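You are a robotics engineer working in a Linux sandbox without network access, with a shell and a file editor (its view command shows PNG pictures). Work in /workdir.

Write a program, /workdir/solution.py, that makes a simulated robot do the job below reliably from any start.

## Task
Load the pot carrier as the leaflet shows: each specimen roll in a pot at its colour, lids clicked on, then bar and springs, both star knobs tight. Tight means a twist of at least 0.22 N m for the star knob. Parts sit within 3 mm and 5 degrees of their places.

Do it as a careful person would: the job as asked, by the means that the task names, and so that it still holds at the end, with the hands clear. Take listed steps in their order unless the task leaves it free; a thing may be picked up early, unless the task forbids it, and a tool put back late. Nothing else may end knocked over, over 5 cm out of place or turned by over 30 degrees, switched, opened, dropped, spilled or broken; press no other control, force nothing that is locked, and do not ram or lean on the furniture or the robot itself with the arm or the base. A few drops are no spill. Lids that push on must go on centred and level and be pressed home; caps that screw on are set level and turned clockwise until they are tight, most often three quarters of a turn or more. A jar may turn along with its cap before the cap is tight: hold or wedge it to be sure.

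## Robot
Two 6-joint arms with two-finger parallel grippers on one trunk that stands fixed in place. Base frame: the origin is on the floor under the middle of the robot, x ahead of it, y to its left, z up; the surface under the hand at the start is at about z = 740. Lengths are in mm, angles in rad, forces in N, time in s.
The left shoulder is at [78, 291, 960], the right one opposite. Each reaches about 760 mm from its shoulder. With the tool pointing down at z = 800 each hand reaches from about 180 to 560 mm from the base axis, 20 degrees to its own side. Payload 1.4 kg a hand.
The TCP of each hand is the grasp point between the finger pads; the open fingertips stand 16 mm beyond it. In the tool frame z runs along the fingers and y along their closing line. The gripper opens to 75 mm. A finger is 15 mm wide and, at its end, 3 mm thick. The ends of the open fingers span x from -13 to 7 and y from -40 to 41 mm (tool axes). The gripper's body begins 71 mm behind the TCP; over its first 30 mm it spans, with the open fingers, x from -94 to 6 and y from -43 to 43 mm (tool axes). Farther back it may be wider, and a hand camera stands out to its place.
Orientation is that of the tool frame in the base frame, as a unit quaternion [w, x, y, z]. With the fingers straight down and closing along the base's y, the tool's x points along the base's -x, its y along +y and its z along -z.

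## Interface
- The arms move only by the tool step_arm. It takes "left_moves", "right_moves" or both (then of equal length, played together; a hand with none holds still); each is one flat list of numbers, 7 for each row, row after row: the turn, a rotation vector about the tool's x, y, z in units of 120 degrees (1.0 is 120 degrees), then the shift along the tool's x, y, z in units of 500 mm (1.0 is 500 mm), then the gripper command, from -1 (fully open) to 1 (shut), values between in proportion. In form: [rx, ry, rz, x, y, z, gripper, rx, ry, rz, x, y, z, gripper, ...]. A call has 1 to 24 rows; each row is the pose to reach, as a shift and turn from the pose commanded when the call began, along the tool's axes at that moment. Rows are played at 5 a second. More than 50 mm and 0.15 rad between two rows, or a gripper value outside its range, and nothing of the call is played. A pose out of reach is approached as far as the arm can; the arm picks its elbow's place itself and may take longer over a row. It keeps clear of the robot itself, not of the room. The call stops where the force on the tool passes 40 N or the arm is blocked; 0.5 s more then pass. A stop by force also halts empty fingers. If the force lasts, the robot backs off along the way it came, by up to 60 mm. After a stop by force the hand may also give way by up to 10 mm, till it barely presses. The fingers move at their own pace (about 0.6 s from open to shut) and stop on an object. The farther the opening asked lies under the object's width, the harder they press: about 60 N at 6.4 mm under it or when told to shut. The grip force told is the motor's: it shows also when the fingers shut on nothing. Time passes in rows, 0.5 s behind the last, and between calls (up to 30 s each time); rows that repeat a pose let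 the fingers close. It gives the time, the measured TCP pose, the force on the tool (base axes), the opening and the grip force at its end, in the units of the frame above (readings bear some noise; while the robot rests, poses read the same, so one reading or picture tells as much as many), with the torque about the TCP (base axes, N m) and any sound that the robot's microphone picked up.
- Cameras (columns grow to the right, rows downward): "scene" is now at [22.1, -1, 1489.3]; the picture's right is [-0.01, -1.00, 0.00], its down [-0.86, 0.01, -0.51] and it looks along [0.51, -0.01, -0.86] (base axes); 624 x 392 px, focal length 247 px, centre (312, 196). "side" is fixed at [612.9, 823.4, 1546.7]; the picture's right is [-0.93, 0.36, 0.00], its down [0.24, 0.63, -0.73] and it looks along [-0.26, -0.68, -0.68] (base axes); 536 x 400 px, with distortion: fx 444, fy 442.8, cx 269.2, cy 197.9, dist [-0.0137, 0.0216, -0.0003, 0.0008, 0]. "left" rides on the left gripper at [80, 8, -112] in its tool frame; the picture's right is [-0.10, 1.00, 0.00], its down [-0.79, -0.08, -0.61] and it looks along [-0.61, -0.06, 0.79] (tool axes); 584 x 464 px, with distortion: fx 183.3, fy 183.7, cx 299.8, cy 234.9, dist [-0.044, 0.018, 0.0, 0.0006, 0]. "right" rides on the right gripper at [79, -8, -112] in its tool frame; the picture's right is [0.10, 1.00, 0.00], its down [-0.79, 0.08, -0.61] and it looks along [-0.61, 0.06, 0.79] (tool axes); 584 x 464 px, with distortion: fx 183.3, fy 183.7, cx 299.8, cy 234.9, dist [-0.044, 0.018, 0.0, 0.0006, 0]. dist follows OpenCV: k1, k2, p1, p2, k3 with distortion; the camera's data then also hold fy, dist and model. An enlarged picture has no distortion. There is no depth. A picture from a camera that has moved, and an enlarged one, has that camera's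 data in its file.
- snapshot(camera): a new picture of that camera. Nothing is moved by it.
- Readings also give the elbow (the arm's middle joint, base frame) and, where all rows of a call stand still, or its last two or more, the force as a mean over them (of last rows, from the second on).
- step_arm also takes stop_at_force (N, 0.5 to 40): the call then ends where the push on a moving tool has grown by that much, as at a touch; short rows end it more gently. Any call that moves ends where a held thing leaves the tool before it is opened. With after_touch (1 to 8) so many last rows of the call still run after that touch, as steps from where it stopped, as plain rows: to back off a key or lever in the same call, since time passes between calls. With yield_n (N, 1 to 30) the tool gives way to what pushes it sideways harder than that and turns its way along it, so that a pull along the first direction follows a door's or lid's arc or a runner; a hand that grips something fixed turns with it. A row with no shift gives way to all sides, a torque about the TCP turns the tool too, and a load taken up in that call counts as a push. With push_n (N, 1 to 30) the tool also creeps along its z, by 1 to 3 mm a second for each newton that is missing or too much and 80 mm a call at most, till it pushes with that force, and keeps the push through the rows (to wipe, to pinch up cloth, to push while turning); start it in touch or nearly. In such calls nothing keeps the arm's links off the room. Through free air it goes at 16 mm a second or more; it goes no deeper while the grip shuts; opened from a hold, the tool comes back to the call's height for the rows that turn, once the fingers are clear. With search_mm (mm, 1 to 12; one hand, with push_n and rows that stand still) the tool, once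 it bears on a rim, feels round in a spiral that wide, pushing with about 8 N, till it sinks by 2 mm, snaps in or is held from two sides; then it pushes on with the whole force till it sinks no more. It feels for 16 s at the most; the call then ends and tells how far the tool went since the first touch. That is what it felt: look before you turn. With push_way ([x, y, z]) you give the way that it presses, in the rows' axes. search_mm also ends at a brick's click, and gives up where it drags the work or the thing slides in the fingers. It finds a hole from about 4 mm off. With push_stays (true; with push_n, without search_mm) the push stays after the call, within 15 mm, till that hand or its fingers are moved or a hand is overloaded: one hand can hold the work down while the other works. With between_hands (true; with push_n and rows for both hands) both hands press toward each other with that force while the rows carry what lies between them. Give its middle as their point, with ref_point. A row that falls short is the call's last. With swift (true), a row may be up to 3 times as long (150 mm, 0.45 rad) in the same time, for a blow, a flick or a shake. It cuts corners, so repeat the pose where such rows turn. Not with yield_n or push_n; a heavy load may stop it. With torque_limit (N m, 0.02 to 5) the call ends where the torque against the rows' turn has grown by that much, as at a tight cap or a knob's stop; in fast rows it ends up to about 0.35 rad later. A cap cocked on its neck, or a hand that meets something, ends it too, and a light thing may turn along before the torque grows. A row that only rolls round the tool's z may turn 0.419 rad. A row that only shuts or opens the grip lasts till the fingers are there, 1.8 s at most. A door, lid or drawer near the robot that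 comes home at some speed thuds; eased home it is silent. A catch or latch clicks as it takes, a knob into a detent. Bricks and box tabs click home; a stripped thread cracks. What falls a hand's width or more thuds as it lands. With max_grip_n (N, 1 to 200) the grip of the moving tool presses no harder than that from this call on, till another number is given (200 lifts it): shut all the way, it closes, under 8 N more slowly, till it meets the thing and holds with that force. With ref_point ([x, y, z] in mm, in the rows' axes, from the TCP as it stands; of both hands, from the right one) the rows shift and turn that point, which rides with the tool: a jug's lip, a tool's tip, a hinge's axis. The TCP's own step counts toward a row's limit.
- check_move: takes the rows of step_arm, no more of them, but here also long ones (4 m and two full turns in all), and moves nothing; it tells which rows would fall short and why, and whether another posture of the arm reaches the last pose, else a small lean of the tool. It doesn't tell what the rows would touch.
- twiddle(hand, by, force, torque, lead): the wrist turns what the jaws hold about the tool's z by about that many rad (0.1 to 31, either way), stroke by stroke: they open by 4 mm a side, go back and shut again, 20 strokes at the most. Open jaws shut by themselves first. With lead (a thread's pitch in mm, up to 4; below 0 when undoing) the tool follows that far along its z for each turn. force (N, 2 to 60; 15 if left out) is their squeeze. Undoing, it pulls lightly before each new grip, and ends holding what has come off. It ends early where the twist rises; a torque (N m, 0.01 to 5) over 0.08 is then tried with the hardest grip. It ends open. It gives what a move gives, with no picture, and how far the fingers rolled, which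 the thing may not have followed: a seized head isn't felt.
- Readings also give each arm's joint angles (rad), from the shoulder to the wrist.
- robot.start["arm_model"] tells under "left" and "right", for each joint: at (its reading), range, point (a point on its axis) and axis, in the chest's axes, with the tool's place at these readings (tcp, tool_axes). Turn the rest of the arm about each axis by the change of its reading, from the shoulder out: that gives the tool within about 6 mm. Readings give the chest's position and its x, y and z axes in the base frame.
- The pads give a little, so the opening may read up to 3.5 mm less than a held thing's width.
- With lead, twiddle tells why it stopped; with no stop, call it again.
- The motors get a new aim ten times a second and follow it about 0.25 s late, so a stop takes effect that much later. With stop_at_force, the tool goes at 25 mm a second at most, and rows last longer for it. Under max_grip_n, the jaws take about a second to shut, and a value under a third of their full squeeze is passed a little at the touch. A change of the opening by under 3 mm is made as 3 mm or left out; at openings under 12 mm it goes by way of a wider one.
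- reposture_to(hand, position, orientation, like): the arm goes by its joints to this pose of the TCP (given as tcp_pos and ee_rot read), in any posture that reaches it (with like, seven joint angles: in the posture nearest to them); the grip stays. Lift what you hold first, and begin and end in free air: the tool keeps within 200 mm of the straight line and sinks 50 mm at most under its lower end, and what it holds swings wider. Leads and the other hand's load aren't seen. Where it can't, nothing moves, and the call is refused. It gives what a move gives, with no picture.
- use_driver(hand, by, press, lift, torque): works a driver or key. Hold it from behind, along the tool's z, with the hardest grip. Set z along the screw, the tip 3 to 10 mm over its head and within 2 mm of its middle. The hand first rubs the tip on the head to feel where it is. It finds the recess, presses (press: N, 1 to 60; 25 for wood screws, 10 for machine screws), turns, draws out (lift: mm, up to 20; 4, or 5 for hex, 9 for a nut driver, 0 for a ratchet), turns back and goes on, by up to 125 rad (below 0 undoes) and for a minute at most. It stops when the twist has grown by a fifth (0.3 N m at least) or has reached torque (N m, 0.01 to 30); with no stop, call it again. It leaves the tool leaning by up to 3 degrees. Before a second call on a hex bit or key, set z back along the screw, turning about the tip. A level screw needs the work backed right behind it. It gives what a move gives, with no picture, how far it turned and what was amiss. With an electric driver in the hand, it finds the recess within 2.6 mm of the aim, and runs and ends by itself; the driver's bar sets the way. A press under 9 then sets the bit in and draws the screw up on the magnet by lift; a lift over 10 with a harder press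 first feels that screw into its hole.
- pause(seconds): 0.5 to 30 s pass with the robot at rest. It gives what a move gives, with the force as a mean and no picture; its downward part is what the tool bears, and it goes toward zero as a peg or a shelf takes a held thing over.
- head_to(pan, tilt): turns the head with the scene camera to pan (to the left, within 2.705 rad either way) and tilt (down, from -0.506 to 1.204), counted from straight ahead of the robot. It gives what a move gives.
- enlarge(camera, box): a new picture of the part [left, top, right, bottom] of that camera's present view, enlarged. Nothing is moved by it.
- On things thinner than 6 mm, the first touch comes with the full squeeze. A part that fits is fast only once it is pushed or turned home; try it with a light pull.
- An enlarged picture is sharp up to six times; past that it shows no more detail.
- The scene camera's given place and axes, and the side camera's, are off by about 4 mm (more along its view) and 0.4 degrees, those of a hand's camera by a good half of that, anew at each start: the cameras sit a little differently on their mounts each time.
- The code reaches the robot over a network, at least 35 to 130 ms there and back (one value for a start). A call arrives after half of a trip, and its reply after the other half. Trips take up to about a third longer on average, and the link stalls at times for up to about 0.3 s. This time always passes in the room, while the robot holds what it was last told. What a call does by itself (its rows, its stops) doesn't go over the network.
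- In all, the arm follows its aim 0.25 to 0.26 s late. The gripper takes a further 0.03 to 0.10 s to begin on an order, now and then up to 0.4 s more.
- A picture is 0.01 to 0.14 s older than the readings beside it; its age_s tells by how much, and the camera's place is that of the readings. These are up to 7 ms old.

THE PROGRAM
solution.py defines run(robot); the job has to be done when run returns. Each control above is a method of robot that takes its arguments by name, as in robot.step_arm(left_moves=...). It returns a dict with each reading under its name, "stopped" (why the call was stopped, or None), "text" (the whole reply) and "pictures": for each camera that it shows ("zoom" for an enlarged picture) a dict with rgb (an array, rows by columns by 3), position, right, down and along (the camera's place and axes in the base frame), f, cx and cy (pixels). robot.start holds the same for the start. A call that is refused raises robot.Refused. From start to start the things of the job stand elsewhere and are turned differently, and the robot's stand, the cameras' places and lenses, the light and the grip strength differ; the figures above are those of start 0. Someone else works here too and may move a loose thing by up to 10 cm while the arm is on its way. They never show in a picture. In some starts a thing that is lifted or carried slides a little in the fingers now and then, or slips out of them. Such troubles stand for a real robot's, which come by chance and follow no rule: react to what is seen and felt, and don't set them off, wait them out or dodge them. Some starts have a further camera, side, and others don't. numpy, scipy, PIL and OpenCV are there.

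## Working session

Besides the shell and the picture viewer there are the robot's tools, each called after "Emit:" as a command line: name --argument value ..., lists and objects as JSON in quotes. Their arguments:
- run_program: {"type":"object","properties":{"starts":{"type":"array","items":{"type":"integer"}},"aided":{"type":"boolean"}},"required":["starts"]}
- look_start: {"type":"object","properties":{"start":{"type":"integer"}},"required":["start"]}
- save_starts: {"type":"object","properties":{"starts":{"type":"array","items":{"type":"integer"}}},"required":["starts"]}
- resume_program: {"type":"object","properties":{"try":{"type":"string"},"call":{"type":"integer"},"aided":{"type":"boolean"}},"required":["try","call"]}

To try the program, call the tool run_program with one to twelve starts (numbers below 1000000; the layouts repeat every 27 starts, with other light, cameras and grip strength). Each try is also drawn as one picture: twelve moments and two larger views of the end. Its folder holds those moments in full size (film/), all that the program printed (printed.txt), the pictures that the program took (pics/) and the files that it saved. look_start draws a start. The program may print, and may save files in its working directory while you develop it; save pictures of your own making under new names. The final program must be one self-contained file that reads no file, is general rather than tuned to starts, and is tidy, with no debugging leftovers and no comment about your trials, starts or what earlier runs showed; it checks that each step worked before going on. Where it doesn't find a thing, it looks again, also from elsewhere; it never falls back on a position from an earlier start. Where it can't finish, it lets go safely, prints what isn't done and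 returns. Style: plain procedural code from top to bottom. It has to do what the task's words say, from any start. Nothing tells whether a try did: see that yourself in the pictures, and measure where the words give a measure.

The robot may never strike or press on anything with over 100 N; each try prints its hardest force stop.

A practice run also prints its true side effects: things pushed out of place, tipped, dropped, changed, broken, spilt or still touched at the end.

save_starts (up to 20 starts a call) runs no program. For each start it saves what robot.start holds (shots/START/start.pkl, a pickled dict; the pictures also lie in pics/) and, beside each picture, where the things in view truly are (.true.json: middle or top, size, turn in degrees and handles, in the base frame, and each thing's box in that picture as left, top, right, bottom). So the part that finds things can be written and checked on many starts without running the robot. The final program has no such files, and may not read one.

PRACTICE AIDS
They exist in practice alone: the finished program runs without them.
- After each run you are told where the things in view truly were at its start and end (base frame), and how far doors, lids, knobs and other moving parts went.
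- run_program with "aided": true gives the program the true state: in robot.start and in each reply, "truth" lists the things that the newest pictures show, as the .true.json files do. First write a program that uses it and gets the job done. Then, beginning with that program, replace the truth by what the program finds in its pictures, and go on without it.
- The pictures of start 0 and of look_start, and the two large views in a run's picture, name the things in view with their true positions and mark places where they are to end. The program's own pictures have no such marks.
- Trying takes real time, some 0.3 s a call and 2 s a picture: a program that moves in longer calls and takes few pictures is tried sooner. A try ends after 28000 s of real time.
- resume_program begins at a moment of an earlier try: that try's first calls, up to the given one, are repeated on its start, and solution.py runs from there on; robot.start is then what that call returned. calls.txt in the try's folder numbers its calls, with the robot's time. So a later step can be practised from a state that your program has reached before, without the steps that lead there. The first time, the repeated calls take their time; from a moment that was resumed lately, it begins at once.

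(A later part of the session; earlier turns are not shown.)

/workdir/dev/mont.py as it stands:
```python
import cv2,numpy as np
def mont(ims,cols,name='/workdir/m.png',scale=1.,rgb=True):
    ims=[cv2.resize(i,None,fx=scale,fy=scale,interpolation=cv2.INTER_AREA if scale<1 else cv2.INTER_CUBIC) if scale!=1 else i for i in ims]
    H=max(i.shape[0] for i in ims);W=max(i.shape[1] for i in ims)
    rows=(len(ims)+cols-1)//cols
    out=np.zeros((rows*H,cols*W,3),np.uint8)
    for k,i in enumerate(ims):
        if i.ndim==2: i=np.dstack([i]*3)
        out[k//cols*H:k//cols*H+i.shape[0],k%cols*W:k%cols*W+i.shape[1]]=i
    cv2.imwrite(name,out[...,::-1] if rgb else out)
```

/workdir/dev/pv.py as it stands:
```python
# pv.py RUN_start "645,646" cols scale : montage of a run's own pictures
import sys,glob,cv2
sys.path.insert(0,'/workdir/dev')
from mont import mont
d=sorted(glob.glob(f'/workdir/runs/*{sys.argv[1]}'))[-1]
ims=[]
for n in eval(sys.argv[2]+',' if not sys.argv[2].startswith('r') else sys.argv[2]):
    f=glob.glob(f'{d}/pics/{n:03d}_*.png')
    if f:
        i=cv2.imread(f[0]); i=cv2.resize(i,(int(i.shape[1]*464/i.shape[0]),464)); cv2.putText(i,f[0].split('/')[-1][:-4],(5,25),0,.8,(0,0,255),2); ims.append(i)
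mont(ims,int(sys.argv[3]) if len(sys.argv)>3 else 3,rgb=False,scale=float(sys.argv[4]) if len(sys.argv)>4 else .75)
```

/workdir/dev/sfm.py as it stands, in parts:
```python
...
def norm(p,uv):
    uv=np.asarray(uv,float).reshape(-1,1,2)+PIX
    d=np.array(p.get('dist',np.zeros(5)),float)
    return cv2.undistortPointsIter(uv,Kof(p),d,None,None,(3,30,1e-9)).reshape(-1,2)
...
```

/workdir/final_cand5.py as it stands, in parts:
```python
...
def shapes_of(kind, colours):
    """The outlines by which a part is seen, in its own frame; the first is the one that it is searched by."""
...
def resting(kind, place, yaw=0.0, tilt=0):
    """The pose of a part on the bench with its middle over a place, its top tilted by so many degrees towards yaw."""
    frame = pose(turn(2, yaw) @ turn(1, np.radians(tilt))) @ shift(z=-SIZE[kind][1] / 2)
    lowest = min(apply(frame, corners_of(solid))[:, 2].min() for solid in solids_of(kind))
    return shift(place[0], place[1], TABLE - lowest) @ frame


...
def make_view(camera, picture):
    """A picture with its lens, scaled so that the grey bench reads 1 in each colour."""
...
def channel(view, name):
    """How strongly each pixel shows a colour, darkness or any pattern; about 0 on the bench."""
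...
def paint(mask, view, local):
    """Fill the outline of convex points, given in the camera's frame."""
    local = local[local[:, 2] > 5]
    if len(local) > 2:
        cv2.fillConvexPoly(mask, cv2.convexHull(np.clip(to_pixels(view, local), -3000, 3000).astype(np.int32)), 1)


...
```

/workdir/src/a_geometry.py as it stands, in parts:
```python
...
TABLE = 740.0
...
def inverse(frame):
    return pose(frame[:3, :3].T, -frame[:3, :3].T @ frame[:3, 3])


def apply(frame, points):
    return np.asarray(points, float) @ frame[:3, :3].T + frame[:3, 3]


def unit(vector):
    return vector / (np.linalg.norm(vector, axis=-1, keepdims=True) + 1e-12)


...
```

View /workdir/m.png

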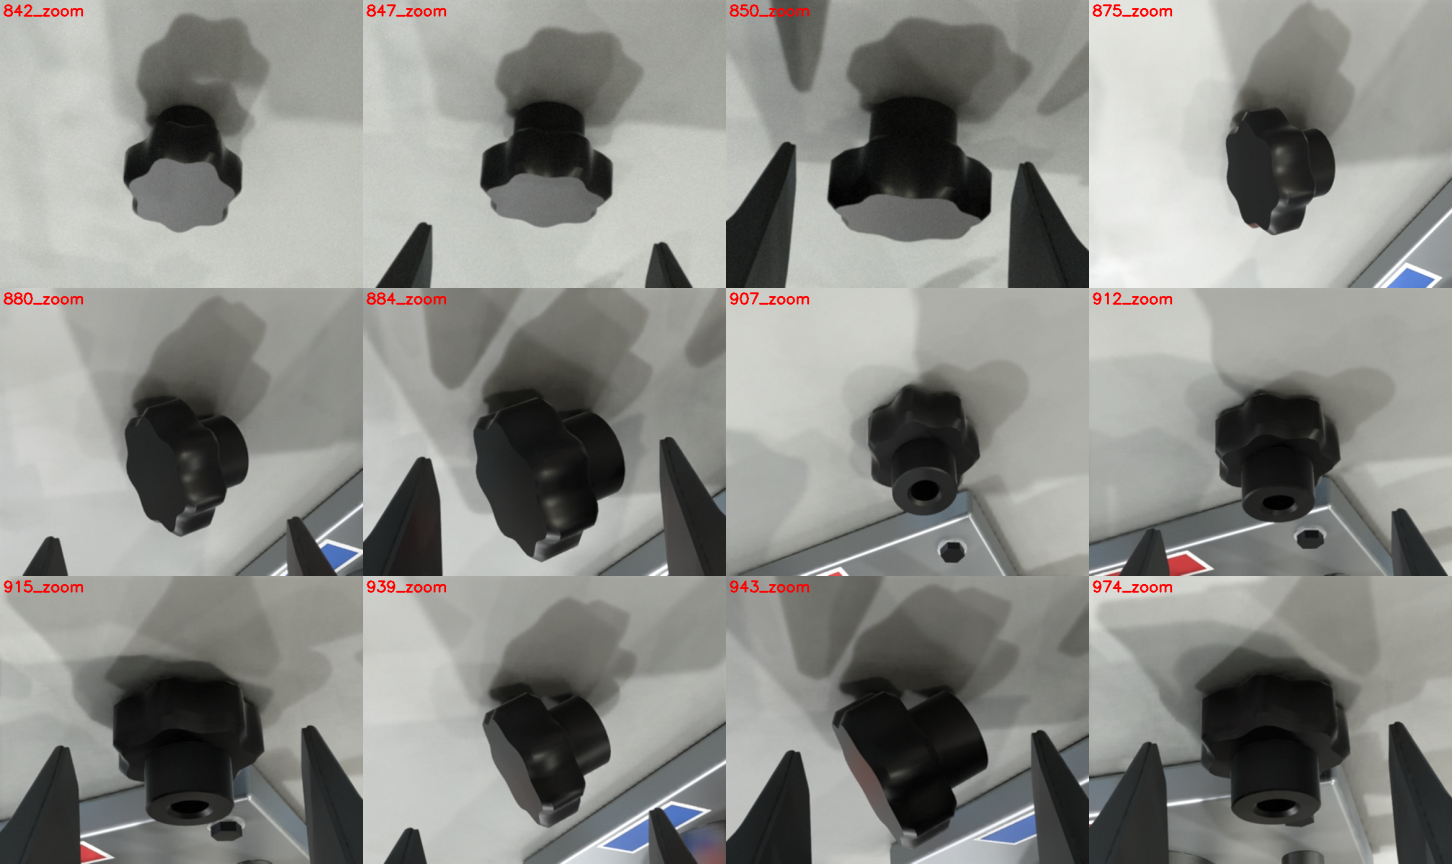

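```bash
cd /workdir && cat src/d_search.py | sed -n 1,190p; sed -n 22,118p src/b_models.py | grep -n -i -B1 -A6 "knob"
```

```text
# ----------------------------------------------------------------------------
# Searching the bench for parts whose place is not known
# ----------------------------------------------------------------------------

CELL = 3.0
BENCH = np.stack(np.meshgrid(np.arange(0, 1050, CELL), np.arange(-810, 930, CELL), indexing="ij"), -1)
SPOT = {"pot": (20, 79), "lid": (27, 10), "roll": (17, 35), "spring": (9, 10), "knob": (17, 20)}  # radius, height
FILL = {"pot": 0.55, "lid": 0.3, "roll": 0.15, "spring": 0.1, "knob": 0.5}  # least strength of the channel inside the outline
PROOF = {"carrier": 0.87, "bar": 0.7, "pot": 0.8, "lid": 0.75, "roll": 0.55, "spring": 0.9, "knob": 0.89}  # least share of it found
BENCH_FRONT = -235.0  # nearer to the robot than this, counted from the carrier, the pictures show the floor

room = {}  # heights of the things on the bench that are not parts of the job


def from_above(views, name, height):
    """A channel of these pictures, laid out on the bench's grid at a height over it; NaN where none shows it."""
    cells = np.dstack([BENCH, np.full(BENCH.shape[:2], TABLE + height)])
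    total, weight = np.zeros(BENCH.shape[:2]), np.zeros(BENCH.shape[:2])
    for view in views:
        local = apply(inverse(camera_frame(view)[0]), cells)
        pixels = to_pixels(view, local)
        sharpness = view["focal"][0] / np.maximum(local[..., 2], 45)
        seen = in_picture(view, pixels) & (local[..., 2] > 45) & (sharpness > 0.2) & (sample_at(robot_mask(view), pixels) == 0)
        total += seen * sharpness**4 * sample_at(channel(view, name), pixels)
        weight += seen * sharpness**4
    return np.where(weight > 0, total / np.maximum(weight, 1e-9), np.nan).astype(np.float32)


def spots(views, name, radius, height, least, near=(0, 0), reach=np.inf):
    """Places within reach of another where a channel shows a patch of about this radius, the clearest first."""
    image = from_above(views, name, height)
    known = np.isfinite(image).astype(np.float32)
    inner, outer = (cv2.GaussianBlur(np.nan_to_num(image), (0, 0), width * radius / CELL)
                    / np.maximum(cv2.GaussianBlur(known, (0, 0), width * radius / CELL), 0.01) for width in (0.55, 1.3))
    strength = (inner - outer) * known
    peaks = (strength > least) & (strength == cv2.dilate(strength, np.ones((5, 5)))) & (np.linalg.norm(BENCH - near[:2], axis=-1) < reach)
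    return BENCH[peaks][np.argsort(-strength[peaks])]


def carrier_guesses(views):
    """Poses and label colours for which three or four coloured patches stand in a row like the labels."""
    patches = [(colour, place) for colour in COLOURS for place in spots(views, colour, 10, PLATE_TOP, 0.03)[:20]]
    guesses = []
    for (_, first), (_, second) in itertools.permutations(patches, 2):
        span, along = np.linalg.norm(second - first), unit(second - first)
        steps = round(span / 72)
        if steps not in (2, 3) or abs(span - 72 * steps) > 9 or along[0] * first[1] - along[1] * first[0] < 0:
            continue
        for start in range(4 - steps):
            slots = (first + second) / 2 + np.outer(np.arange(4) - start - steps / 2, 72 * along)
            nearest = [min((np.linalg.norm(place - slot), colour) for colour, place in patches) for slot in slots]
            colours = [colour if miss < 9 else None for miss, colour in nearest]
            absent = [colour for colour in COLOURS if colour not in colours]
            if len(absent) == colours.count(None) < 2:
                frame = on_bench(slots.mean(0), np.arctan2(along[1], along[0])) @ shift(y=-LABEL_Y)
                guesses.append((len(absent), frame, [colour or absent[0] for colour in colours]))
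    return [guess[1:] for guess in sorted(guesses, key=lambda guess: guess[0])[:12]]


def bar_guesses(views):
    """The poses at which a red strip as long as the bar stands out most."""
    image = np.nan_to_num(from_above(views, "red", 10))
    offsets = np.stack(np.meshgrid(*[np.arange(-68, 69) * CELL] * 2, indexing="ij"), -1)
    best = []
    for yaw in np.radians(np.arange(-180, 0, 2)):
        along, across = np.abs(offsets @ turn(2, yaw)[:2, :2]).transpose(2, 0, 1)
        inside, around = (along < 182) & (across < 14), (along < 200) & (across < 30)
        kernel = (inside / inside.sum() - 0.7 * (around & ~inside) / (around & ~inside).sum()).astype(np.float32)
        strength = cv2.filter2D(np.minimum(image, 0.35), -1, kernel, borderType=cv2.BORDER_CONSTANT)
        best.append((strength.max(), on_bench(BENCH.reshape(-1, 2)[strength.argmax()], yaw)))
    return [(frame, ()) for _, frame in sorted(best, key=lambda entry: -entry[0])[:2]]


def colour_at(view, pixels):
    """The strength and the name of the colour that shows most at these pixels."""
    return max((np.percentile(sample_at(channel(view, colour), pixels), 70), colour) for colour in COLOURS)


def slide_to_fit(view, name, spread):
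    """Slide a part over the bench to where its first outline fits a picture best; returns that fit's score and pose."""
    for line in visible_outlines(view, [name])[:1]:
        if len(line["depth"]) > 0.5 * line["total"]:
            slope = line["slopes"].mean(0)[:2].T
            move, score = best_move(view, line, slope @ slope.T * spread**2)
            inside = (line["pixels"] + line["pixels"].mean(0)) / 2 + move
            score *= min(1.0, 0.55 + 0.5 * len(line["depth"]) / line["total"])
            filling, least = (line["shape"]["channel"], FILL[things[name]["kind"]]) if line["shape"]["sign"] else ("strange", 0.3)
            score *= min(1.0, np.median(sample_at(channel(view, filling), inside)) / least)
            if things[name]["kind"] == "roll":
                outside = line["pixels"] + move + line["normals"] * (3 + 6 * view["focal"][0] / line["depth"].mean())
                score -= 0.5 * np.mean(sample_at(channel(view, "busy"), outside) > 0.22)
                score *= colour_at(view, inside)[1] in things[name]["colours"]
            return score, shift(*np.linalg.solve(slope, move)) @ where(name)
    return 0.0, where(name)


def mark_strange(view):
    """Give a picture a channel for all that is neither plain bench nor a known part."""
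    known, camera = np.zeros(view["size"][::-1], np.uint8), inverse(camera_frame(view)[0])
    for name in things:
        for solid in things[name]["solids"]:
            paint(known, view, apply(camera @ where(name), corners_of(solid, 3)))
    view["channels"]["strange"] = np.clip(np.maximum(channel(view, "busy"), channel(view, "dark")), 0, 0.5) * (known == 0)


def best_views(views, place, count):
    """The pictures that show a place largest and are not hidden there."""
    ranked = []
    for number, view in enumerate(views):
        local = apply(inverse(camera_frame(view)[0]), [place])
        pixels, sharpness = to_pixels(view, local), view["focal"][0] / max(local[0, 2], 45)
        if local[0, 2] > 45 and in_picture(view, pixels).all() and sample_at(robot_mask(view), pixels)[0] == 0:
            ranked.append((sharpness * (1 if in_picture(view, pixels, 35 * sharpness).all() else 0.5), number))
    return [views[number] for _, number in sorted(ranked, reverse=True)[:count]]


def part_guesses(views, name, near, spread, tilt):
    """The poses at which the outline of a round part at this tilt fits best, with a liking for those near a place."""
    kind, scored = things[name]["kind"], []
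    if tilt == 0:
        places = spots(views, things[name]["shapes"][0]["channel"], *SPOT[kind], 0.03, near, 1.7 * spread)[:40]
    else:
        places = spots(views, "strange" if kind == "pot" else things[name]["shapes"][0]["channel"], 1.3 * SIZE[kind][0], SIZE[kind][0], 0.03, near, 1.7 * spread)
        places = [place for place in places if clutter_round(place) < 0.4 and clutter_round(place, (5, 12)) < 0.9][:12]
    for place in places:
        for view, yaw in itertools.product(best_views(views, [*place, TABLE + 20], 2), np.radians(range(0, 360, 15) if tilt % 180 else [0])):
            put(name, None, resting(kind, place, yaw, tilt), np.zeros(6))
            if stands_free(name):
                score, frame = slide_to_fit(view, name, 6 if tilt == 0 else 0.5 * SIZE[kind][0])
                scored.append((score - 0.4 * max(np.linalg.norm(place - near[:2]) / spread - 1, 0) - 0.3 * clutter_round(place), frame))
    scored.sort(key=lambda entry: -entry[0])
    if DEBUG: VERBOSE and log('  guesses', name, tilt, [(round(float(s), 2), f[:2, 3].round().tolist()) for s, f in scored[:8]])
    return [(frame, things[name]["colours"]) for score, frame in scored[:10 if tilt % 180 else 4] if score > (0.3 if tilt else 0.44)]


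def try_guess(views, name):
    """Fit a part to the pictures; returns the share of its main outline that is found, and the evidence of all its outlines."""
    shares = np.reshape([fit_view(view, [name])[name] for view in views], (-1, 2))
    evidence = sum((line["good"].sum() - 0.4 * len(line["good"])) / line["total"] for view in views for line in view["lines"])
    return shares.prod(1).sum() / max(shares[:, 0].sum(), 0.6), evidence


def search(views, name, kind, colours=(), last=None):
    """Look for a part in these pictures; it joins the known things if it is found. Near its last pose it may have fallen over."""
    for view in views:
        mark_strange(view)
    add_thing(name, kind, np.eye(4), colours)
    if kind not in SPOT:
        guesses = carrier_guesses(views) if kind == "carrier" else bar_guesses(views)
    elif last is None:
        guesses = part_guesses(views, name, where("carrier")[:3, 3], 480, 0)
    else:
        guesses = [(at_rest(kind, last), colours)]
        guesses += [guess for tilt in TILTS[kind] for guess in part_guesses(views, name, last[:3, 3], 220, tilt)]
    before, fits = (belief["mean"].copy(), belief["cov"].copy()), []
    for frame, labels in guesses:
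        add_thing(name, kind, frame, labels)
        unsettle(name, 5)
        share, evidence = try_guess(best_views(views, middle_of(name), 3) if kind in SPOT else views, name)
        if DEBUG: VERBOSE and log('  share', name, round(share, 2), round(evidence, 2), where(name)[:3, 3], where(name)[:3, 2])
        if share > PROOF[kind] * (1 if frame[2, 2] > 0.9 else 0.75) and stands_free(name):
            if last is None:
                return True
            doubt = clutter_round(middle_of(name), (5, 12)) + np.linalg.norm((frame - last)[:2, 3]) / 500 + 0.2 * (frame[2, 2] < 0.9)
            fits.append((evidence - doubt, things[name], belief["mean"], belief["cov"]))
        belief["mean"], belief["cov"] = before[0].copy(), before[1].copy()
    if fits:
        _, things[name], belief["mean"], belief["cov"] = max(fits, key=lambda fit: fit[0])
    else:
        del things[name]
    return bool(fits)


def refit(views, name, moves, sigmas):
    """Try a part after each of these moves in its own frame; returns whether it fits the pictures better than it did, and is moved."""
    parent, nominal = things[name]["parent"], things[name]["nominal"]
    before, frame = (belief["mean"].copy(), belief["cov"].copy()), nominal @ small_pose(value(name))
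    fits = [(try_guess(views, name)[1] / len(views) + 0.06, None)]
    for move in moves:
        belief["mean"], belief["cov"] = before[0].copy(), before[1].copy()
        put(name, parent, frame @ move, sigmas)
        evidence, fitted = try_guess(views, name)[1] / len(views), move @ small_pose(value(name))
        doubt = 0.22 * np.tanh(np.linalg.norm([*fitted[:3, 3], *60 * vector_of(fitted[:3, :3])]) / 10)
        fits.append((evidence - doubt, fitted))
    belief["mean"], belief["cov"], things[name]["nominal"] = *before, nominal
    best = max(fits, key=lambda fit: fit[0])[1]
    if DEBUG: log('   refit', name, 'stay', round(float(fits[0][0]), 2), 'best', round(float(max(f[0] for f in fits[1:])), 2), best is not None and (best[:3, 3], np.degrees(vector_of(best[:3, :3]))))
    if best is not None:
        put(name, parent, frame @ best, np.divide(sigmas, 2))
    return best is not None
56-        return [((-182, -14, 0), (182, 14, 14))]
57:    if kind == "knob":
58-        return [(0, 0, 10, 0, 12), (0, 0, 18, 12, 25)]
59-    return [(0, 0, SIZE[kind][0], 0, SIZE[kind][1])]
60-
61-
62-def corners_of(solid, swell=0.0):
63-    """Points that span a solid, swollen to all sides."""
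```

```bash
cd /workdir && sed -n 22,54p src/b_models.py; sed -n 70,118p src/b_models.py | cut -c1-170; grep -n "def resting" -A22 src/*.py | cut -d- -f2- | cut -c1-170; sed -n 332,459p src/c_estimate.py | cut -c1-170
```

```text
def circle(radius, z, x=0.0, y=0.0, count=48):
    angles = np.arange(count) * 2 * np.pi / count
    return np.c_[x + radius * np.cos(angles), y + radius * np.sin(angles), np.full(count, float(z))]


def lathe(profile, x=0.0, y=0.0):
    return np.vstack([circle(radius, z, x, y) for radius, z in profile])


def block(*axes):
    return np.array(list(itertools.product(*axes)), float)


def shape(points, channel, sign=1, error=0.15, covers=()):
    """A convex outline; sign tells if the channel is higher inside (1), or may be higher on either side (0)."""
    return {"points": points, "channel": channel, "sign": sign, "error": error, "covers": covers,
            "flat": np.ptp(points[:, 2]) == 0}


def shapes_of(kind, colours):
    """The outlines by which a part is seen, in its own frame; the first is the one that it is searched by."""
    if kind == "carrier":
        labels = [block((x - 20, x + 20), (LABEL_Y - 7, LABEL_Y + 7), [PLATE_TOP + 0.1]) for x in RING_X]
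        post = [(4, POST_SHOULDER), (4, POST_TOP - 1.3), (2.7, POST_TOP)]
        return ([shape(label, colour) for label, colour in zip(labels, colours)]
                + [shape(circle(4.35, 14, x, y), "dark", 1, 0.3) for x in (-172, 172) for y in (-41, 28)]
                + [shape(circle(radius, 29.7, x), "dark", 0, 0.3) for x in RING_X for radius in (25.2, 28.8)]
                + [shape(lathe(post, x), "dark", 0, 0.2) for x in POST_X])
    if kind == "fingertips":
        tip = np.array([[5.4, 37.45, 16], [6.1, 40.2, 15.9], [-7.1, 37.65, 16.8], [-31.3, 38.5, -10], [1.3, 47.3, 0]])
        return [shape(tip * [1, side, 1], "dark") for side in (-1, 1)]
    if kind == "bar":
        return ([shape(block((-182, 182), (-14, 14), (0, 14)), "red")]
    if kind == "carrier":
        return ([(x, 0, 29, PLATE_TOP, RING_TOP) for x in RING_X]
                + [(x, 0, 7, PLATE_TOP, POST_SHOULDER) for x in POST_X]
                + [(x, 0, 4, POST_SHOULDER, POST_TOP) for x in POST_X] + [((-185, -55, 0), (185, 38, PLATE_TOP))])
    if kind == "fingertips":
        return []
    if kind == "bar":
        return [((-182, -14, 0), (182, 14, 14))]
    if kind == "knob":
        return [(0, 0, 10, 0, 12), (0, 0, 18, 12, 25)]
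    return [(0, 0, SIZE[kind][0], 0, SIZE[kind][1])]


def corners_of(solid, swell=0.0):
    """Points that span a solid, swollen to all sides."""
    if len(solid) == 2:
        return block(*[(low - swell, high + swell) for low, high in zip(*solid)])
    x, y, radius, bottom, top = solid
    return lathe([(radius + swell, bottom - swell), (radius + swell, top + swell)], x, y)


def solid_distance(solid, points):
    """Signed distance of points from a solid, all in the solid's frame."""
    if len(solid) == 2:
        beyond = np.maximum(solid[0] - points, points - solid[1])
    else:
        x, y, radius, bottom, top = solid
        beyond = np.stack([np.hypot(points[..., 0] - x, points[..., 1] - y) - radius,
                           np.maximum(bottom - points[..., 2], points[..., 2] - top)], -1)
    return np.sqrt(np.square(np.maximum(beyond, 0)).sum(-1)) + np.minimum(beyond.max(-1), 0)


def on_bench(place, yaw=0.0):
    return pose(turn(2, yaw), [place[0], place[1], TABLE])


def resting(kind, place, yaw=0.0, tilt=0):
    """The pose of a part on the bench with its middle over a place, its top tilted by so many degrees towards yaw."""
    frame = pose(turn(2, yaw) @ turn(1, np.radians(tilt))) @ shift(z=-SIZE[kind][1] / 2)
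    lowest = min(apply(frame, corners_of(solid))[:, 2].min() for solid in solids_of(kind))
    return shift(place[0], place[1], TABLE - lowest) @ frame


def at_rest(kind, frame):
    """The pose on the bench that a part takes when it is let go in this one."""
    tilt = min(TILTS[kind], key=lambda tilt: abs(np.cos(np.radians(tilt)) - frame[2, 2]))
    heading = frame[:2, 2 if tilt % 180 else 0]
    return resting(kind, apply(frame, [0, 0, SIZE[kind][1] / 2]), np.arctan2(heading[1], heading[0]), tilt)

src/b_models.py:106:def resting(kind, place, yaw=0.0, tilt=0):
107-    """The pose of a part on the bench with its middle over a place, its top tilted by so many degrees towards yaw."""
108-    frame = pose(turn(2, yaw) @ turn(1, np.radians(tilt))) @ shift(z=-SIZE[kind][1] / 2)
109-    lowest = min(apply(frame, corners_of(solid))[:, 2].min() for solid in solids_of(kind))
110-    return shift(place[0], place[1], TABLE - lowest) @ frame
111-
112-
113-def at_rest(kind, frame):
114-    """The pose on the bench that a part takes when it is let go in this one."""
115-    tilt = min(TILTS[kind], key=lambda tilt: abs(np.cos(np.radians(tilt)) - frame[2, 2]))
116-    heading = frame[:2, 2 if tilt % 180 else 0]
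117-    return resting(kind, apply(frame, [0, 0, SIZE[kind][1] / 2]), np.arctan2(heading[1], heading[0]), tilt)
118-
119-
120-PLATFORM = block(range(-194, 167, 20), range(-435, 436, 15), (830, 872))  # the plate that the arms stand on
121-
122-# Sections of a finger: tool z, least and greatest tool x, thickness.
123-FINGER = np.array([[16, -7, 6, 3], [0, -22, 6, 9], [-10, -31, 7, 14], [-30, -47, 7, 21],
124-                   [-42, -62, 7, 23], [-50, -94, 7, 24], [-66, -94, 7, 24]], float)
125-
126-
127-def gripper_pieces(opening):
128-    """Convex pieces of the fingers and the gripper's body, in the tool frame."""
def visible_outlines(view, names):
    """The outlines of these parts as they should appear, without the samples that something hides."""
    camera, camera_rate = camera_frame(view)
    found = []
    for name in names:
        frame, rate = frame_of(name)
        eye = apply(inverse(frame), camera[:3, 3])
        for form in things[name]["shapes"]:
            edge_on = form["flat"] and unit(eye - form["points"].mean(0))[2] < (0.06 if things[name]["parent"] in SIDE else 0.2)
            line = None if edge_on else outline(view, camera, apply(frame, form["points"]))
            if line is not None and in_picture(view, line["pixels"]).sum() > 4:
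                line["pixels"] -= 0.5 * form["sign"] * line["normals"]  # blur makes a dark or coloured patch look smaller
                for cover in form["covers"]:
                    line["depth"][ray_hits(cover, eye, apply(inverse(frame), line["places"]), 0.5)] = 0
                found.append({**line, "thing": name, "shape": form, "rate": rate - camera_rate, "total": len(line["depth"])})
    if not found:
        return found
    places, pixels, depth = (np.concatenate([line[key] for line in found]) for key in ("places", "pixels", "depth"))
    owners = np.concatenate([[line["thing"]] * line["total"] for line in found])
    seen = in_picture(view, pixels) & (depth > 45) & (sample_at(robot_mask(view), pixels) == 0)
    for name in things:
        frame, check = where(name), np.flatnonzero(seen if name == "carrier" else seen & (owners != name))
        origin, targets = apply(inverse(frame), camera[:3, 3]), apply(inverse(frame), places[check])
        for solid in things[name]["solids"]:
            seen[check[ray_hits(solid, origin, targets, -0.8 if name == "carrier" else 1.0)]] = False
    for line, keep in zip(found, np.split(seen, np.cumsum([line["total"] for line in found])[:-1])):
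        for key in ("places", "pixels", "normals", "depth", "slopes"):
            line[key] = line[key][keep]
    return [line for line in found if len(line["depth"]) > 4]


def twist_rows(places, gradients):
    return np.c_[gradients, np.cross(places, gradients)]


def blur_of(view, line):
    """Half the width (px) over which an edge of this outline is judged."""
    return float(np.clip(line["shape"]["error"] * view["focal"][0] / line["depth"].mean(), 1.0, 4.0))


def contrast(view, line, moves):
    """How well an outline, moved by each of these pixel offsets, parts its colour from the surroundings."""
    image, step = channel(view, line["shape"]["channel"]), (0.7 + blur_of(view, line)) * line["normals"]
    pixels = line["pixels"] + moves[:, None]
    drop = sample_at(image, pixels - step) - sample_at(image, pixels + step)
    return np.clip(drop if line["shape"]["sign"] else np.abs(drop), -0.1, 0.35).mean(1) / 0.35


def best_move(view, line, spread):
    """The pixel offset at which an outline fits best, within a covariance, and its score."""
    reach = np.minimum(3.5 * np.sqrt(np.diag(spread)), 110)
    step = max(1.0, reach.max() / 30)
    moves = np.stack(np.meshgrid(*[np.arange(-r, r + step, step) for r in reach]), -1).reshape(-1, 2)
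    distance = np.einsum("ni,ij,nj->n", moves, np.linalg.inv(spread), moves)
    moves, distance = moves[distance < 13], distance[distance < 13]
    scores = contrast(view, line, moves)
    best = np.argmax(scores - 0.012 * distance)
    return moves[best], scores[best]


def align_roughly(view, names):
    """Find whole outlines one by one, each narrowing the search for the next."""
    mean = belief["mean"].copy()
    lines = [line for line in visible_outlines(view, names) if line["shape"]["sign"] > 0 and len(line["depth"]) > 0.45 * line["total"]]
    for line in sorted(lines, key=lambda line: (line["shape"]["channel"] == "dark", line["thing"] != "carrier", line["depth"].mean())):
        rows = twist_rows(np.tile(line["places"].mean(0), (2, 1)), line["slopes"].mean(0).T) @ line["rate"]
        noise = np.eye(2) * (1.0 + 0.01 * np.ptp(line["pixels"], axis=0).max() + blur_of(view, line)) ** 2
        spread = rows @ belief["cov"] @ rows.T + noise
        if np.trace(spread) < 2 * np.trace(noise) or np.trace(spread) > 2 * 70**2:
            continue
        move, score = best_move(view, {**line, "pixels": line["pixels"] + rows @ (belief["mean"] - mean)}, spread)
        if score > 0.4:
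            gain = belief["cov"] @ rows.T @ np.linalg.inv(spread)
            belief["mean"] = belief["mean"] + gain @ move
            belief["cov"] = belief["cov"] - gain @ rows @ belief["cov"]


def find_edges(view, line, reach):
    """Offset along each normal to the best edge within reach (px), and that edge's strength."""
    half = blur_of(view, line)
    steps = np.arange(-int(2 * (reach.max() + half)) - 2, int(2 * (reach.max() + half)) + 3) / 2
    image, along = channel(view, line["shape"]["channel"]), line["normals"][:, ::-1] * [-1, 1]
    pixels = line["pixels"][:, None] + steps[:, None] * line["normals"][:, None]
    profile = np.mean([sample_at(image, pixels + side * along[:, None]) for side in (-1, 0, 1)], 0)
    gap = int(round(2 * half))
    drop = profile[:, :-2 * gap] - profile[:, 2 * gap:]
    drop = cv2.blur(drop, (2 * (gap // 2) - 1, 1))
    drop, steps = (drop * line["shape"]["sign"] if line["shape"]["sign"] else np.abs(drop)), steps[gap:-gap]
    left, middle, right = drop[:, :-2], drop[:, 1:-1], drop[:, 2:]
    peaks = (middle >= left) & (middle > right) & (np.abs(steps[1:-1]) <= reach[:, None])
    worth = np.where(peaks, middle * np.exp(-1.2 * (steps[1:-1] / reach[:, None]) ** 2), -1)
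    pick = np.arange(len(drop)), worth.argmax(1)
    fine = (left[pick] - right[pick]) / np.minimum(left[pick] - 2 * middle[pick] + right[pick], -1e-6) / 4
    return steps[1:-1][pick[1]] + np.clip(fine, -0.25, 0.25), np.where(worth[pick] > 0, middle[pick], 0)


def fit_view(view, names, rounds=4):
    """Correct the belief by one picture; returns per part the share of its outline in view and of that found."""
    prior = belief["mean"].copy(), belief["cov"].copy()
    align_roughly(view, names)
    for number in range(rounds):
        lines = visible_outlines(view, names)
        information, pull = np.zeros_like(belief["cov"]), np.zeros_like(belief["mean"])
        for line in lines:
            rows = twist_rows(line["places"], np.einsum("nij,nj->ni", line["slopes"], line["normals"]))
            noise = np.hypot(0.3, line["shape"]["error"] * view["focal"][0] / line["depth"])
            spread = np.sqrt(np.einsum("ni,ij,nj->n", rows, line["rate"] @ belief["cov"] @ line["rate"].T, rows) + 1e-9)
            slack = np.minimum(np.hypot(spread, noise) + 1.0 * 0.4**number, 12)
            line["offset"], strength = find_edges(view, line, 3 * slack + 0.5)
            faint = 0.12 if line["shape"]["sign"] else 0.05
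            line["good"] = (strength > faint) & (np.abs(line["offset"]) < 2.5 * noise + 0.7)
            weights = (strength > faint) / (1 + (line["offset"] / (1.5 * slack)) ** 2) ** 2 / noise**2 * 6 / line["total"]
            line["weights"] = weights = weights * ((strength > faint).mean() > 0.35) * (line["shape"]["sign"] != 0 or number > 0)
            size_weight = (line["depth"].mean() / view["focal"][0] / SIZE_ERROR) ** 2
            rows_apart = rows - weights @ rows / (weights.sum() + size_weight)
            information += line["rate"].T @ (rows_apart.T * weights @ rows) @ line["rate"]
            pull += line["rate"].T @ (rows_apart.T @ (weights * line["offset"]))
        correct(prior, information, pull)
    view["lines"] = lines
    support = {}
    for name in names:
        own = [line for line in lines if line["thing"] == name]
        own = [line for line in own if line["shape"]["sign"]] if name == "carrier" else own[:1]
        seen = sum(len(line["good"]) for line in own)
        support[name] = (seen / max(sum(line["total"] for line in own), 1), sum(line["good"].sum() for line in own) / max(seen, 1))
    return support
```

```bash
cd /workdir && grep -n "def shapes_of" -A30 src/b_models.py | tail -17 | cut -d- -f2- | cut -c1-190; grep -n "def channel" -A24 src/*.py | cut -d- -f3- | cut -c1-170; grep -n "def unsettle" -A14 src/*.py | cut -d- -f3- | cut -c1-170;  grep -n "def make_view" -A16 src/*.py | cut -d- -f3- | cut -c1-170; grep -n "def camera_frame" -A8 src/*.py | cut -d- -f3- | cut -c1-170; python3 dev/pv.py 041_start278 "1002,1010,1012,1018,1026,1049,1081,1121,1167,1179,1194,1199" 6 0.45
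```

```text
                + [shape(circle(5, 14, x), "dark") for x in POST_X])
    if kind == "pot":
        return [shape(circle(20.2, 79.3), "dark"), shape(lathe([(22.3, 0), (22.9, 0.7), (22.9, 79.3), (22.3, 80)]), "dark", 0, 0.3)]
    if kind == "lid":
        return [shape(lathe([(27, 0.7), (27, 14.6), (25.8, 16)]), "teal")]
    if kind == "roll":
        return [shape(lathe([(15.6, 0), (15.6, 63)]), "pale " + colours[0], 1, 0.6)]
    if kind == "spring":
        return [shape(lathe([(8.6, 1.6), (8.6, 18.4)]), "yellow", 1, 0.3)]
    return [shape(lathe([(15.6, 12.3), (16.8, 13.8), (16.8, 23.7), (15.7, 25)]), "dark", 1, 0.8),
            shape(lathe([(10.05, 0), (10.05, 12)]), "dark", covers=solids_of(kind)[1:])]


def solids_of(kind):
    """Upright cylinders (x, y, radius, bottom, top) and boxes (low corner, high corner) that fill a part."""
    if kind == "carrier":
        return ([(x, 0, 29, PLATE_TOP, RING_TOP) for x in RING_X]
src/c_estimate.py:212:def channel(view, name):
    """How strongly each pixel shows a colour, darkness or any pattern; about 0 on the bench."""
    if name not in view["channels"]:
        red, green, blue = cv2.split(cv2.GaussianBlur(view["rgb"], (0, 0), 0.6))
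        light, window = (red + green + blue) / 3, np.ones((5, 5))
        chroma = {"red": lambda: red - np.maximum(green, blue),
                  "yellow": lambda: np.minimum(red, green) - blue,
                  "green": lambda: 1.5 * (green - np.maximum(red, blue)),
                  "blue": lambda: 1.3 * (blue - np.maximum(red, green)),
                  "teal": lambda: 1.3 * (np.minimum(green, blue) - red)}
        if name in chroma:
            image = np.clip(chroma[name]() / (0.4 + 0.6 * light), 0, 0.9)
        elif name == "dark":
            image = 1 - np.maximum(np.maximum(red, green), blue)
        elif name == "busy":
            image = np.maximum(1 - (cv2.erode(light, window) + 0.1) / (cv2.dilate(light, window) + 0.1),
                               np.ptp([red, green, blue], axis=0) / (light + 0.2))
        else:
            gap = 2 * int(4 * view["focal"][0] / max(view["pose"][2, 3] - TABLE, 120)) + 1  # spans a roll's white seam
            image = np.clip(3 * channel(view, name.removeprefix("pale ")) - 0.1, 0, 0.4)
            image = cv2.morphologyEx(image, cv2.MORPH_CLOSE, np.ones((gap, gap)))
        view["channels"][name] = image
    return view["channels"][name]


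src/c_estimate.py:157:def unsettle(name, spread):
    """Allow that a loose part has slid and turned; one that lies on something else may also have tilted."""
    frame, slot, raised = where(name), belief["slots"][name], is_raised(name)
    sigmas = spread * np.array([1, 1, raised, raised / 30, raised / 30, 1 / 150 if frame[2, 2] > 0.9 else 1 / 35])
    root = np.kron(np.eye(2), frame[:3, :3].T) * sigmas
    belief["cov"][slot, slot] += root @ root.T


def note_joints(hand, read):
    """Take in new motor angles; the links follow after their backlash, and what was learnt about their play fades."""
    q = np.clip(arms[hand]["q"], read - BACKLASH, read + BACKLASH)
    travel, slot = np.abs(q - arms[hand]["q"]), belief["slots"][hand, "play"]
    kept, play = np.exp(-travel / 0.15), PLAY.copy()
    if travel[2] > 0.002 and min(q[2], arms[hand]["q"][2]) < STRAIGHT + LEAST_BEND:
        kept[2], play[2] = 0, PLAY[2] + 0.15 * max(STRAIGHT + LEAST_BEND - q[2], 0)
src/c_estimate.py:194:def make_view(camera, picture):
    """A picture with its lens, scaled so that the grey bench reads 1 in each colour."""
    rgb = picture["rgb"].astype(np.float32)
    sample = rgb[::4, ::4].reshape(-1, 3) + 1
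    sample = sample[sample.mean(1) > 0.55 * np.percentile(sample.mean(1), 80)]
    grey = np.ones(3)
    for spread in (0.3, 0.15, 0.08):
        scaled = sample / grey
        plain = np.ptp(scaled, axis=1) < spread * scaled.mean(1)
        grey = np.median(sample[plain], 0) if plain.sum() > 50 else grey
    axes = np.array([picture["right"], picture["down"], picture["along"]]).T
    return {"camera": camera, "rgb": rgb / (grey if grey.max() > 1 else 128).astype(np.float32), "channels": {},
            "pose": pose(Rotation.from_matrix(axes).as_matrix(), picture["position"]),
            "focal": np.array([picture["f"], picture.get("fy", picture["f"])]),
            "centre": np.array([picture["cx"], picture["cy"]]) - 0.5,
            "dist": np.array(picture.get("dist", np.zeros(5)), float), "size": np.array(rgb.shape[1::-1])}

src/c_estimate.py:137:def camera_frame(view):
    """Believed pose of a picture's camera and its twist; a kept picture, with no camera named, has a fixed pose."""
    if view["camera"] in SIDE:
        return attach(*frame_of(view["camera"]), HAND_CAMERA[view["camera"]], (view["camera"], "mount"))
    if view["camera"] == "scene":
        return attach(*frame_of(None), view["pose"], "scene")
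    return view["pose"], frame_of(None)[1]
```

View /workdir/m.png

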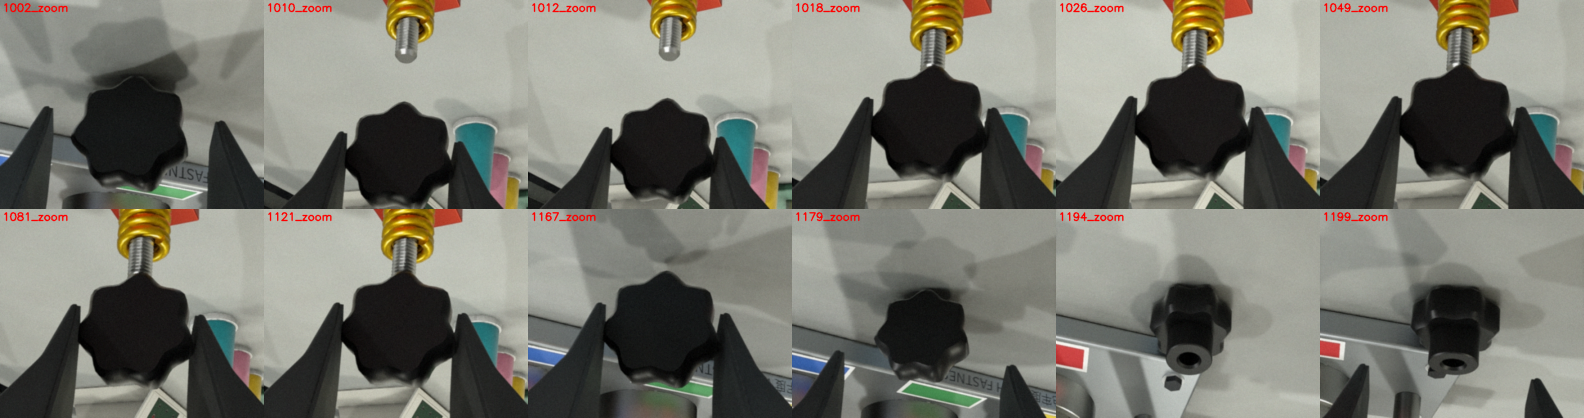

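```bash
cd /workdir && ls runs/041_start278/pics | grep png | sort -n | awk -F_ '$1>=800 && $1<=875' | tr '\n' ' '; python3 dev/pv.py 041_start278 "814,827,830,836,839,865,868" 4 0.62
```

```text
801_right.png 802_zoom.png 805_right.png 806_zoom.png 807_scene.png 808_zoom.png 810_right.png 811_zoom.png 813_right.png 814_zoom.png 825_scene.png 826_zoom.png 827_zoom.png 828_zoom.png 829_zoom.png 830_zoom.png 831_zoom.png 835_right.png 836_zoom.png 838_right.png 839_zoom.png 841_right.png 842_zoom.png 843_scene.png 844_zoom.png 846_right.png 847_zoom.png 849_right.png 850_zoom.png 863_scene.png 864_zoom.png 865_zoom.png 866_zoom.png 867_zoom.png 868_zoom.png 869_zoom.png 874_left.png 875_zoom.png 
```

View /workdir/m.png

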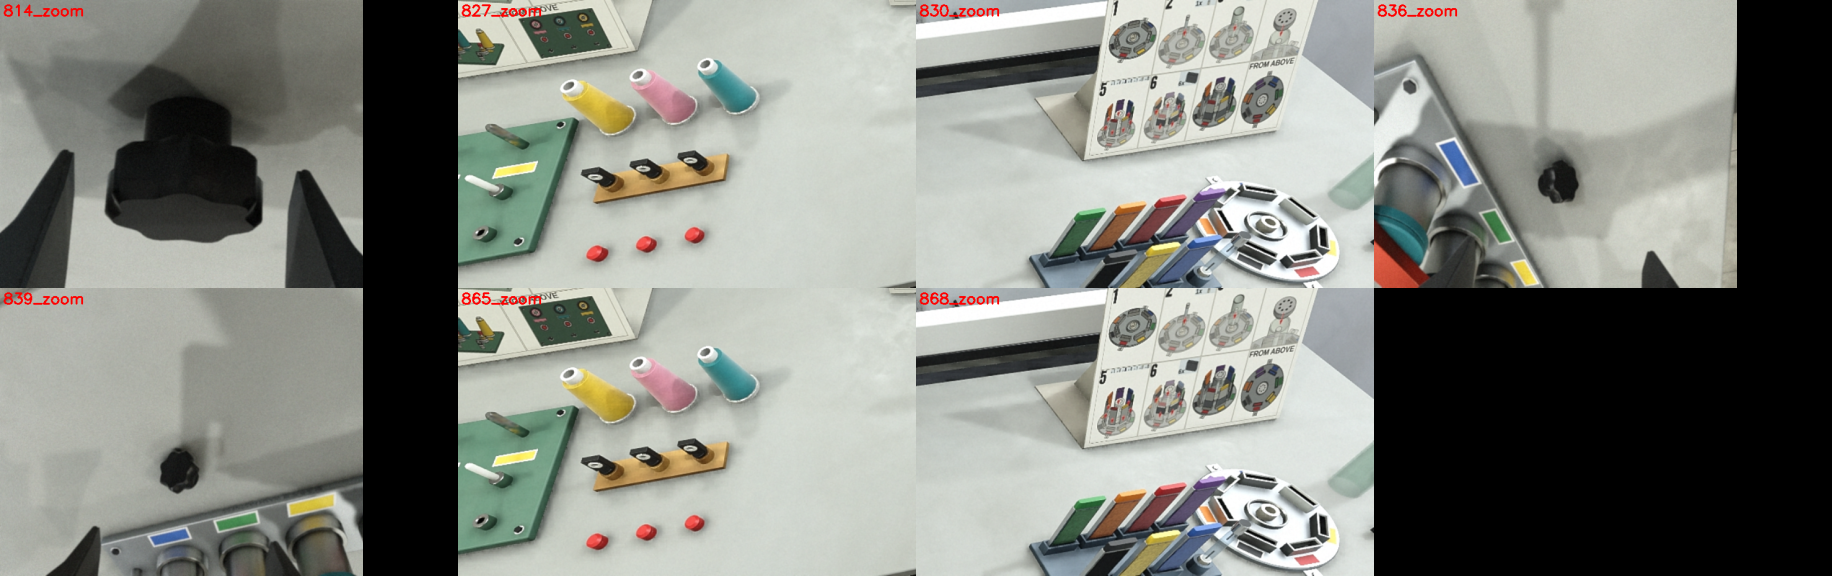

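```bash
cd /workdir && grep -n "^def look(" -A22 src/f_motion.py | cut -d- -f2- | cut -c1-170; grep -n "^def picture" -A18 src/f_motion.py | cut -d- -f2- | cut -c1-170; grep -n "^def box_around" -A14 src/*.py | cut -d- -f3- | cut -c1-170; grep -n "^def is_raised" -A5 src/*.py | cut -d- -f3- | cut -c1-170; grep -n "^def lies_flat" -A4 src/*.py | cut -d- -f3- | cut -c1-170
cat > /tmp/k1.py <<'EOF'
exec(open('/workdir/dev/lib.py').read())
import json
def load(n):
    d='/workdir/runs/041_start278/pics/%d_zoom'%n
    p=json.load(open(d+'.json'));p['rgb']=cv2.imread(d+'.png')[...,::-1];v=make_view(None,p);return v
def matches(view, frames, kind, scale):
    camera=view['pose'];image=channel(view,'dark');sigma=1.5*scale;m=int(9*scale)
    edges=np.tanh((image-cv2.GaussianBlur(image,(0,0),sigma))/0.12)
    out=[]
    for frame in frames:
        mask=np.zeros(image.shape,np.float32)
        for form in shapes_of(kind,()): paint(mask,view,apply(inverse(camera)@frame,form['points']))
        t=mask-cv2.GaussianBlur(mask,(0,0),sigma)
        out.append(cv2.matchTemplate(np.pad(edges,m),t,cv2.TM_CCORR).max()/np.linalg.norm(t)/scale)
    return np.array(out)
H=[(t,y) for t in (0,65,90,180) for y in (range(0,360,15) if t%180 else [0])]
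groups={'up':[842,847,850,814],'tip':[836,839,875,880,884],'tip2':[939,943,1002,1179],'inv':[907,912,915,974,1194,1199]}
for g,ns in groups.items():
  for n in ns:
    v=load(n);d=channel(v,'dark');h,w=d.shape
    blob=cv2.morphologyEx((d>0.72).astype(np.uint8),cv2.MORPH_OPEN,np.ones((9,9)));k,lab,st,cen=cv2.connectedComponentsWithStats(blob)
    i=1+np.argmin([np.linalg.norm(cen[j]-(w/2,h/2))+1000*(st[j,4]<800) for j in range(1,k)])
    ray=v['pose'][:3,:3]@np.r_[(cen[i]-v['centre'])/v['focal'],1];o=v['pose'][:3,3];s=(TABLE+14-o[2])/ray[2];place=o+s*ray
    sc=matches(v,[resting('knob',place,np.radians(y),t) for t,y in H],'knob',v['focal'][0]/s)
    best={t:max((round(float(x),1),y) for x,(tt,y) in zip(sc,H) if tt==t) for t in (0,65,90,180)}
    print(g,n,'angle',round(np.degrees(np.arccos(-unit(ray)[2]))),'px/mm',round(v['focal'][0]/s,1),best,H[sc.argmax()])
EOF
python3 /tmp/k1.py
```

```text
192:def look(hand, places, radius):
    """Fit the known parts to a hand's picture, then to an enlarged one of these places; returns them, and how well each part shows."""
    views = [picture(hand)]
    support = fit_view(views[0], list(things))
    if DEBUG: show(views[0])
    box = box_around(views[0], places, radius)
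    if box is not None:
        views.append(picture(hand, box))
        closer = fit_view(views[1], list(things))
        if DEBUG: show(views[1])
        support = {name: closer[name] if closer[name][0] > 0.8 * support[name][0] else support[name] for name in support}
    if DEBUG: log('   look', views[-1]['number'], {n: tuple(np.round(s, 2).tolist()) for n, s in support.items() if s[0] > .3 and (s[1] < .6 or min(np.linalg.norm(where(n
    return views, support


def turn_head(pan):
    if np.abs(np.array(link["reply"]["head pan, tilt"]) - [pan, HEAD_TILT]).max() > 0.03:
        take_in(link["robot"].head_to(pan=float(pan), tilt=HEAD_TILT))


def look_from_head(places, radius):
    """Fit the known parts to an enlarged picture of these places from the head; returns it, and how well each part shows."""
    turn_head(np.arctan2(*where("carrier")[1::-1, 3]))
168:def picture(camera, box=None):
    """A new picture, or an enlarged part of one."""
    if box is None:
        view = make_view(camera, link["robot"].snapshot(camera=camera)["pictures"][camera])
    else:
        view = make_view(camera, link["robot"].enlarge(camera=camera, box=[float(edge) for edge in box])["pictures"]["zoom"])
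    if camera in SIDE:
        q = solve_joints(camera, view["pose"] @ inverse(HAND_CAMERA[camera]))
        if q is not None and np.abs(q - arms[camera]["read"]).max() < 0.02:
            note_joints(camera, q)
    if DEBUG: record(view)
    return view


def box_around(view, places, radius):
    """The part of a picture, shaped like the whole, that shows these places; None if enlarging would gain little."""
    points = np.vstack([circle(radius, 0, count=12) + place for place in places])
    pixels = to_pixels(view, apply(inverse(camera_frame(view)[0]), points))
    low, high = np.clip(pixels.min(0), 0, view["size"]), np.clip(pixels.max(0), 0, view["size"])
src/f_motion.py:182:def box_around(view, places, radius):
    """The part of a picture, shaped like the whole, that shows these places; None if enlarging would gain little."""
    points = np.vstack([circle(radius, 0, count=12) + place for place in places])
    pixels = to_pixels(view, apply(inverse(camera_frame(view)[0]), points))
    low, high = np.clip(pixels.min(0), 0, view["size"]), np.clip(pixels.max(0), 0, view["size"])
    size = view["size"] * max(np.max((high - low) / view["size"]), 1 / 6)
    corner = np.clip((low + high - size) / 2, 0, view["size"] - size)
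    return [*corner, *(corner + size)] if size[0] < 0.75 * view["size"][0] else None


def look(hand, places, radius):
    """Fit the known parts to a hand's picture, then to an enlarged one of these places; returns them, and how well each part shows."""
    views = [picture(hand)]
    support = fit_view(views[0], list(things))
    if DEBUG: show(views[0])
src/c_estimate.py:122:def is_raised(name):
    """Whether a part is off the bench's top."""
    return min(apply(where(name), corners_of(solid))[:, 2].min() for solid in things[name]["solids"]) > TABLE + 2


def lies_flat(name):
src/c_estimate.py:127:def lies_flat(name):
    """Whether a part rests on the bench with one of its ends."""
    return abs(where(name)[2, 2]) > 0.95 and not is_raised(name)


up 842 angle 44 px/mm 5.7 {0: (3.3, 0), 65: (3.9, 285), 90: (4.4, 300), 180: (2.1, 0)} (90, 270)
up 847 angle 57 px/mm 6.6 {0: (3.2, 0), 65: (3.7, 300), 90: (3.5, 285), 180: (2.2, 0)} (65, 300)
up 850 angle 64 px/mm 8.5 {0: (4.7, 0), 65: (3.7, 300), 90: (3.6, 270), 180: (2.8, 0)} (0, 0)
up 814 angle 62 px/mm 8.8 {0: (4.3, 0), 65: (4.1, 330), 90: (4.1, 195), 180: (3.8, 0)} (0, 0)
tip 836 angle 34 px/mm 1.9 {0: (2.4, 0), 65: (3.5, 180), 90: (3.5, 45), 180: (3.5, 0)} (90, 45)
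tip 839 angle 32 px/mm 1.9 {0: (3.6, 0), 65: (3.8, 150), 90: (3.9, 345), 180: (4.1, 0)} (180, 0)
tip 875 angle 42 px/mm 5.0 {0: (4.2, 0), 65: (7.4, 195), 90: (6.6, 105), 180: (5.5, 0)} (65, 195)
tip 880 angle 51 px/mm 5.6 {0: (5.0, 0), 65: (6.5, 195), 90: (6.9, 240), 180: (5.8, 0)} (90, 240)
tip 884 angle 58 px/mm 6.7 {0: (4.2, 0), 65: (6.8, 180), 90: (6.5, 240), 180: (5.0, 0)} (65, 180)
tip2 939 angle 61 px/mm 5.7 {0: (2.7, 0), 65: (4.9, 195), 90: (4.0, 330), 180: (4.1, 0)} (65, 195)
tip2 943 angle 68 px/mm 6.6 {0: (3.4, 0), 65: (7.0, 210), 90: (4.2, 315), 180: (4.2, 0)} (65, 210)
tip2 1002 angle 65 px/mm 7.9 {0: (2.9, 0), 65: (3.7, 300), 90: (3.6, 150), 180: (2.9, 0)} (65, 300)
tip2 1179 angle 58 px/mm 6.4 {0: (2.1, 0), 65: (3.5, 300), 90: (3.6, 120), 180: (2.4, 0)} (90, 120)
inv 907 angle 44 px/mm 5.3 {0: (3.9, 0), 65: (4.2, 255), 90: (6.0, 150), 180: (7.5, 0)} (180, 0)
inv 912 angle 56 px/mm 5.9 {0: (3.9, 0), 65: (4.8, 120), 90: (6.0, 0), 180: (7.8, 0)} (180, 0)
inv 915 angle 62 px/mm 7.3 {0: (2.5, 0), 65: (4.6, 135), 90: (5.0, 330), 180: (5.8, 0)} (180, 0)
inv 974 angle 61 px/mm 7.5 {0: (3.0, 0), 65: (4.1, 30), 90: (3.7, 330), 180: (4.9, 0)} (180, 0)
inv 1194 angle 44 px/mm 5.6 {0: (2.8, 0), 65: (3.1, 285), 90: (4.1, 60), 180: (3.5, 0)} (90, 60)
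inv 1199 angle 57 px/mm 6.3 {0: (2.9, 0), 65: (4.0, 60), 90: (3.5, 315), 180: (3.5, 0)} (65, 60)
```

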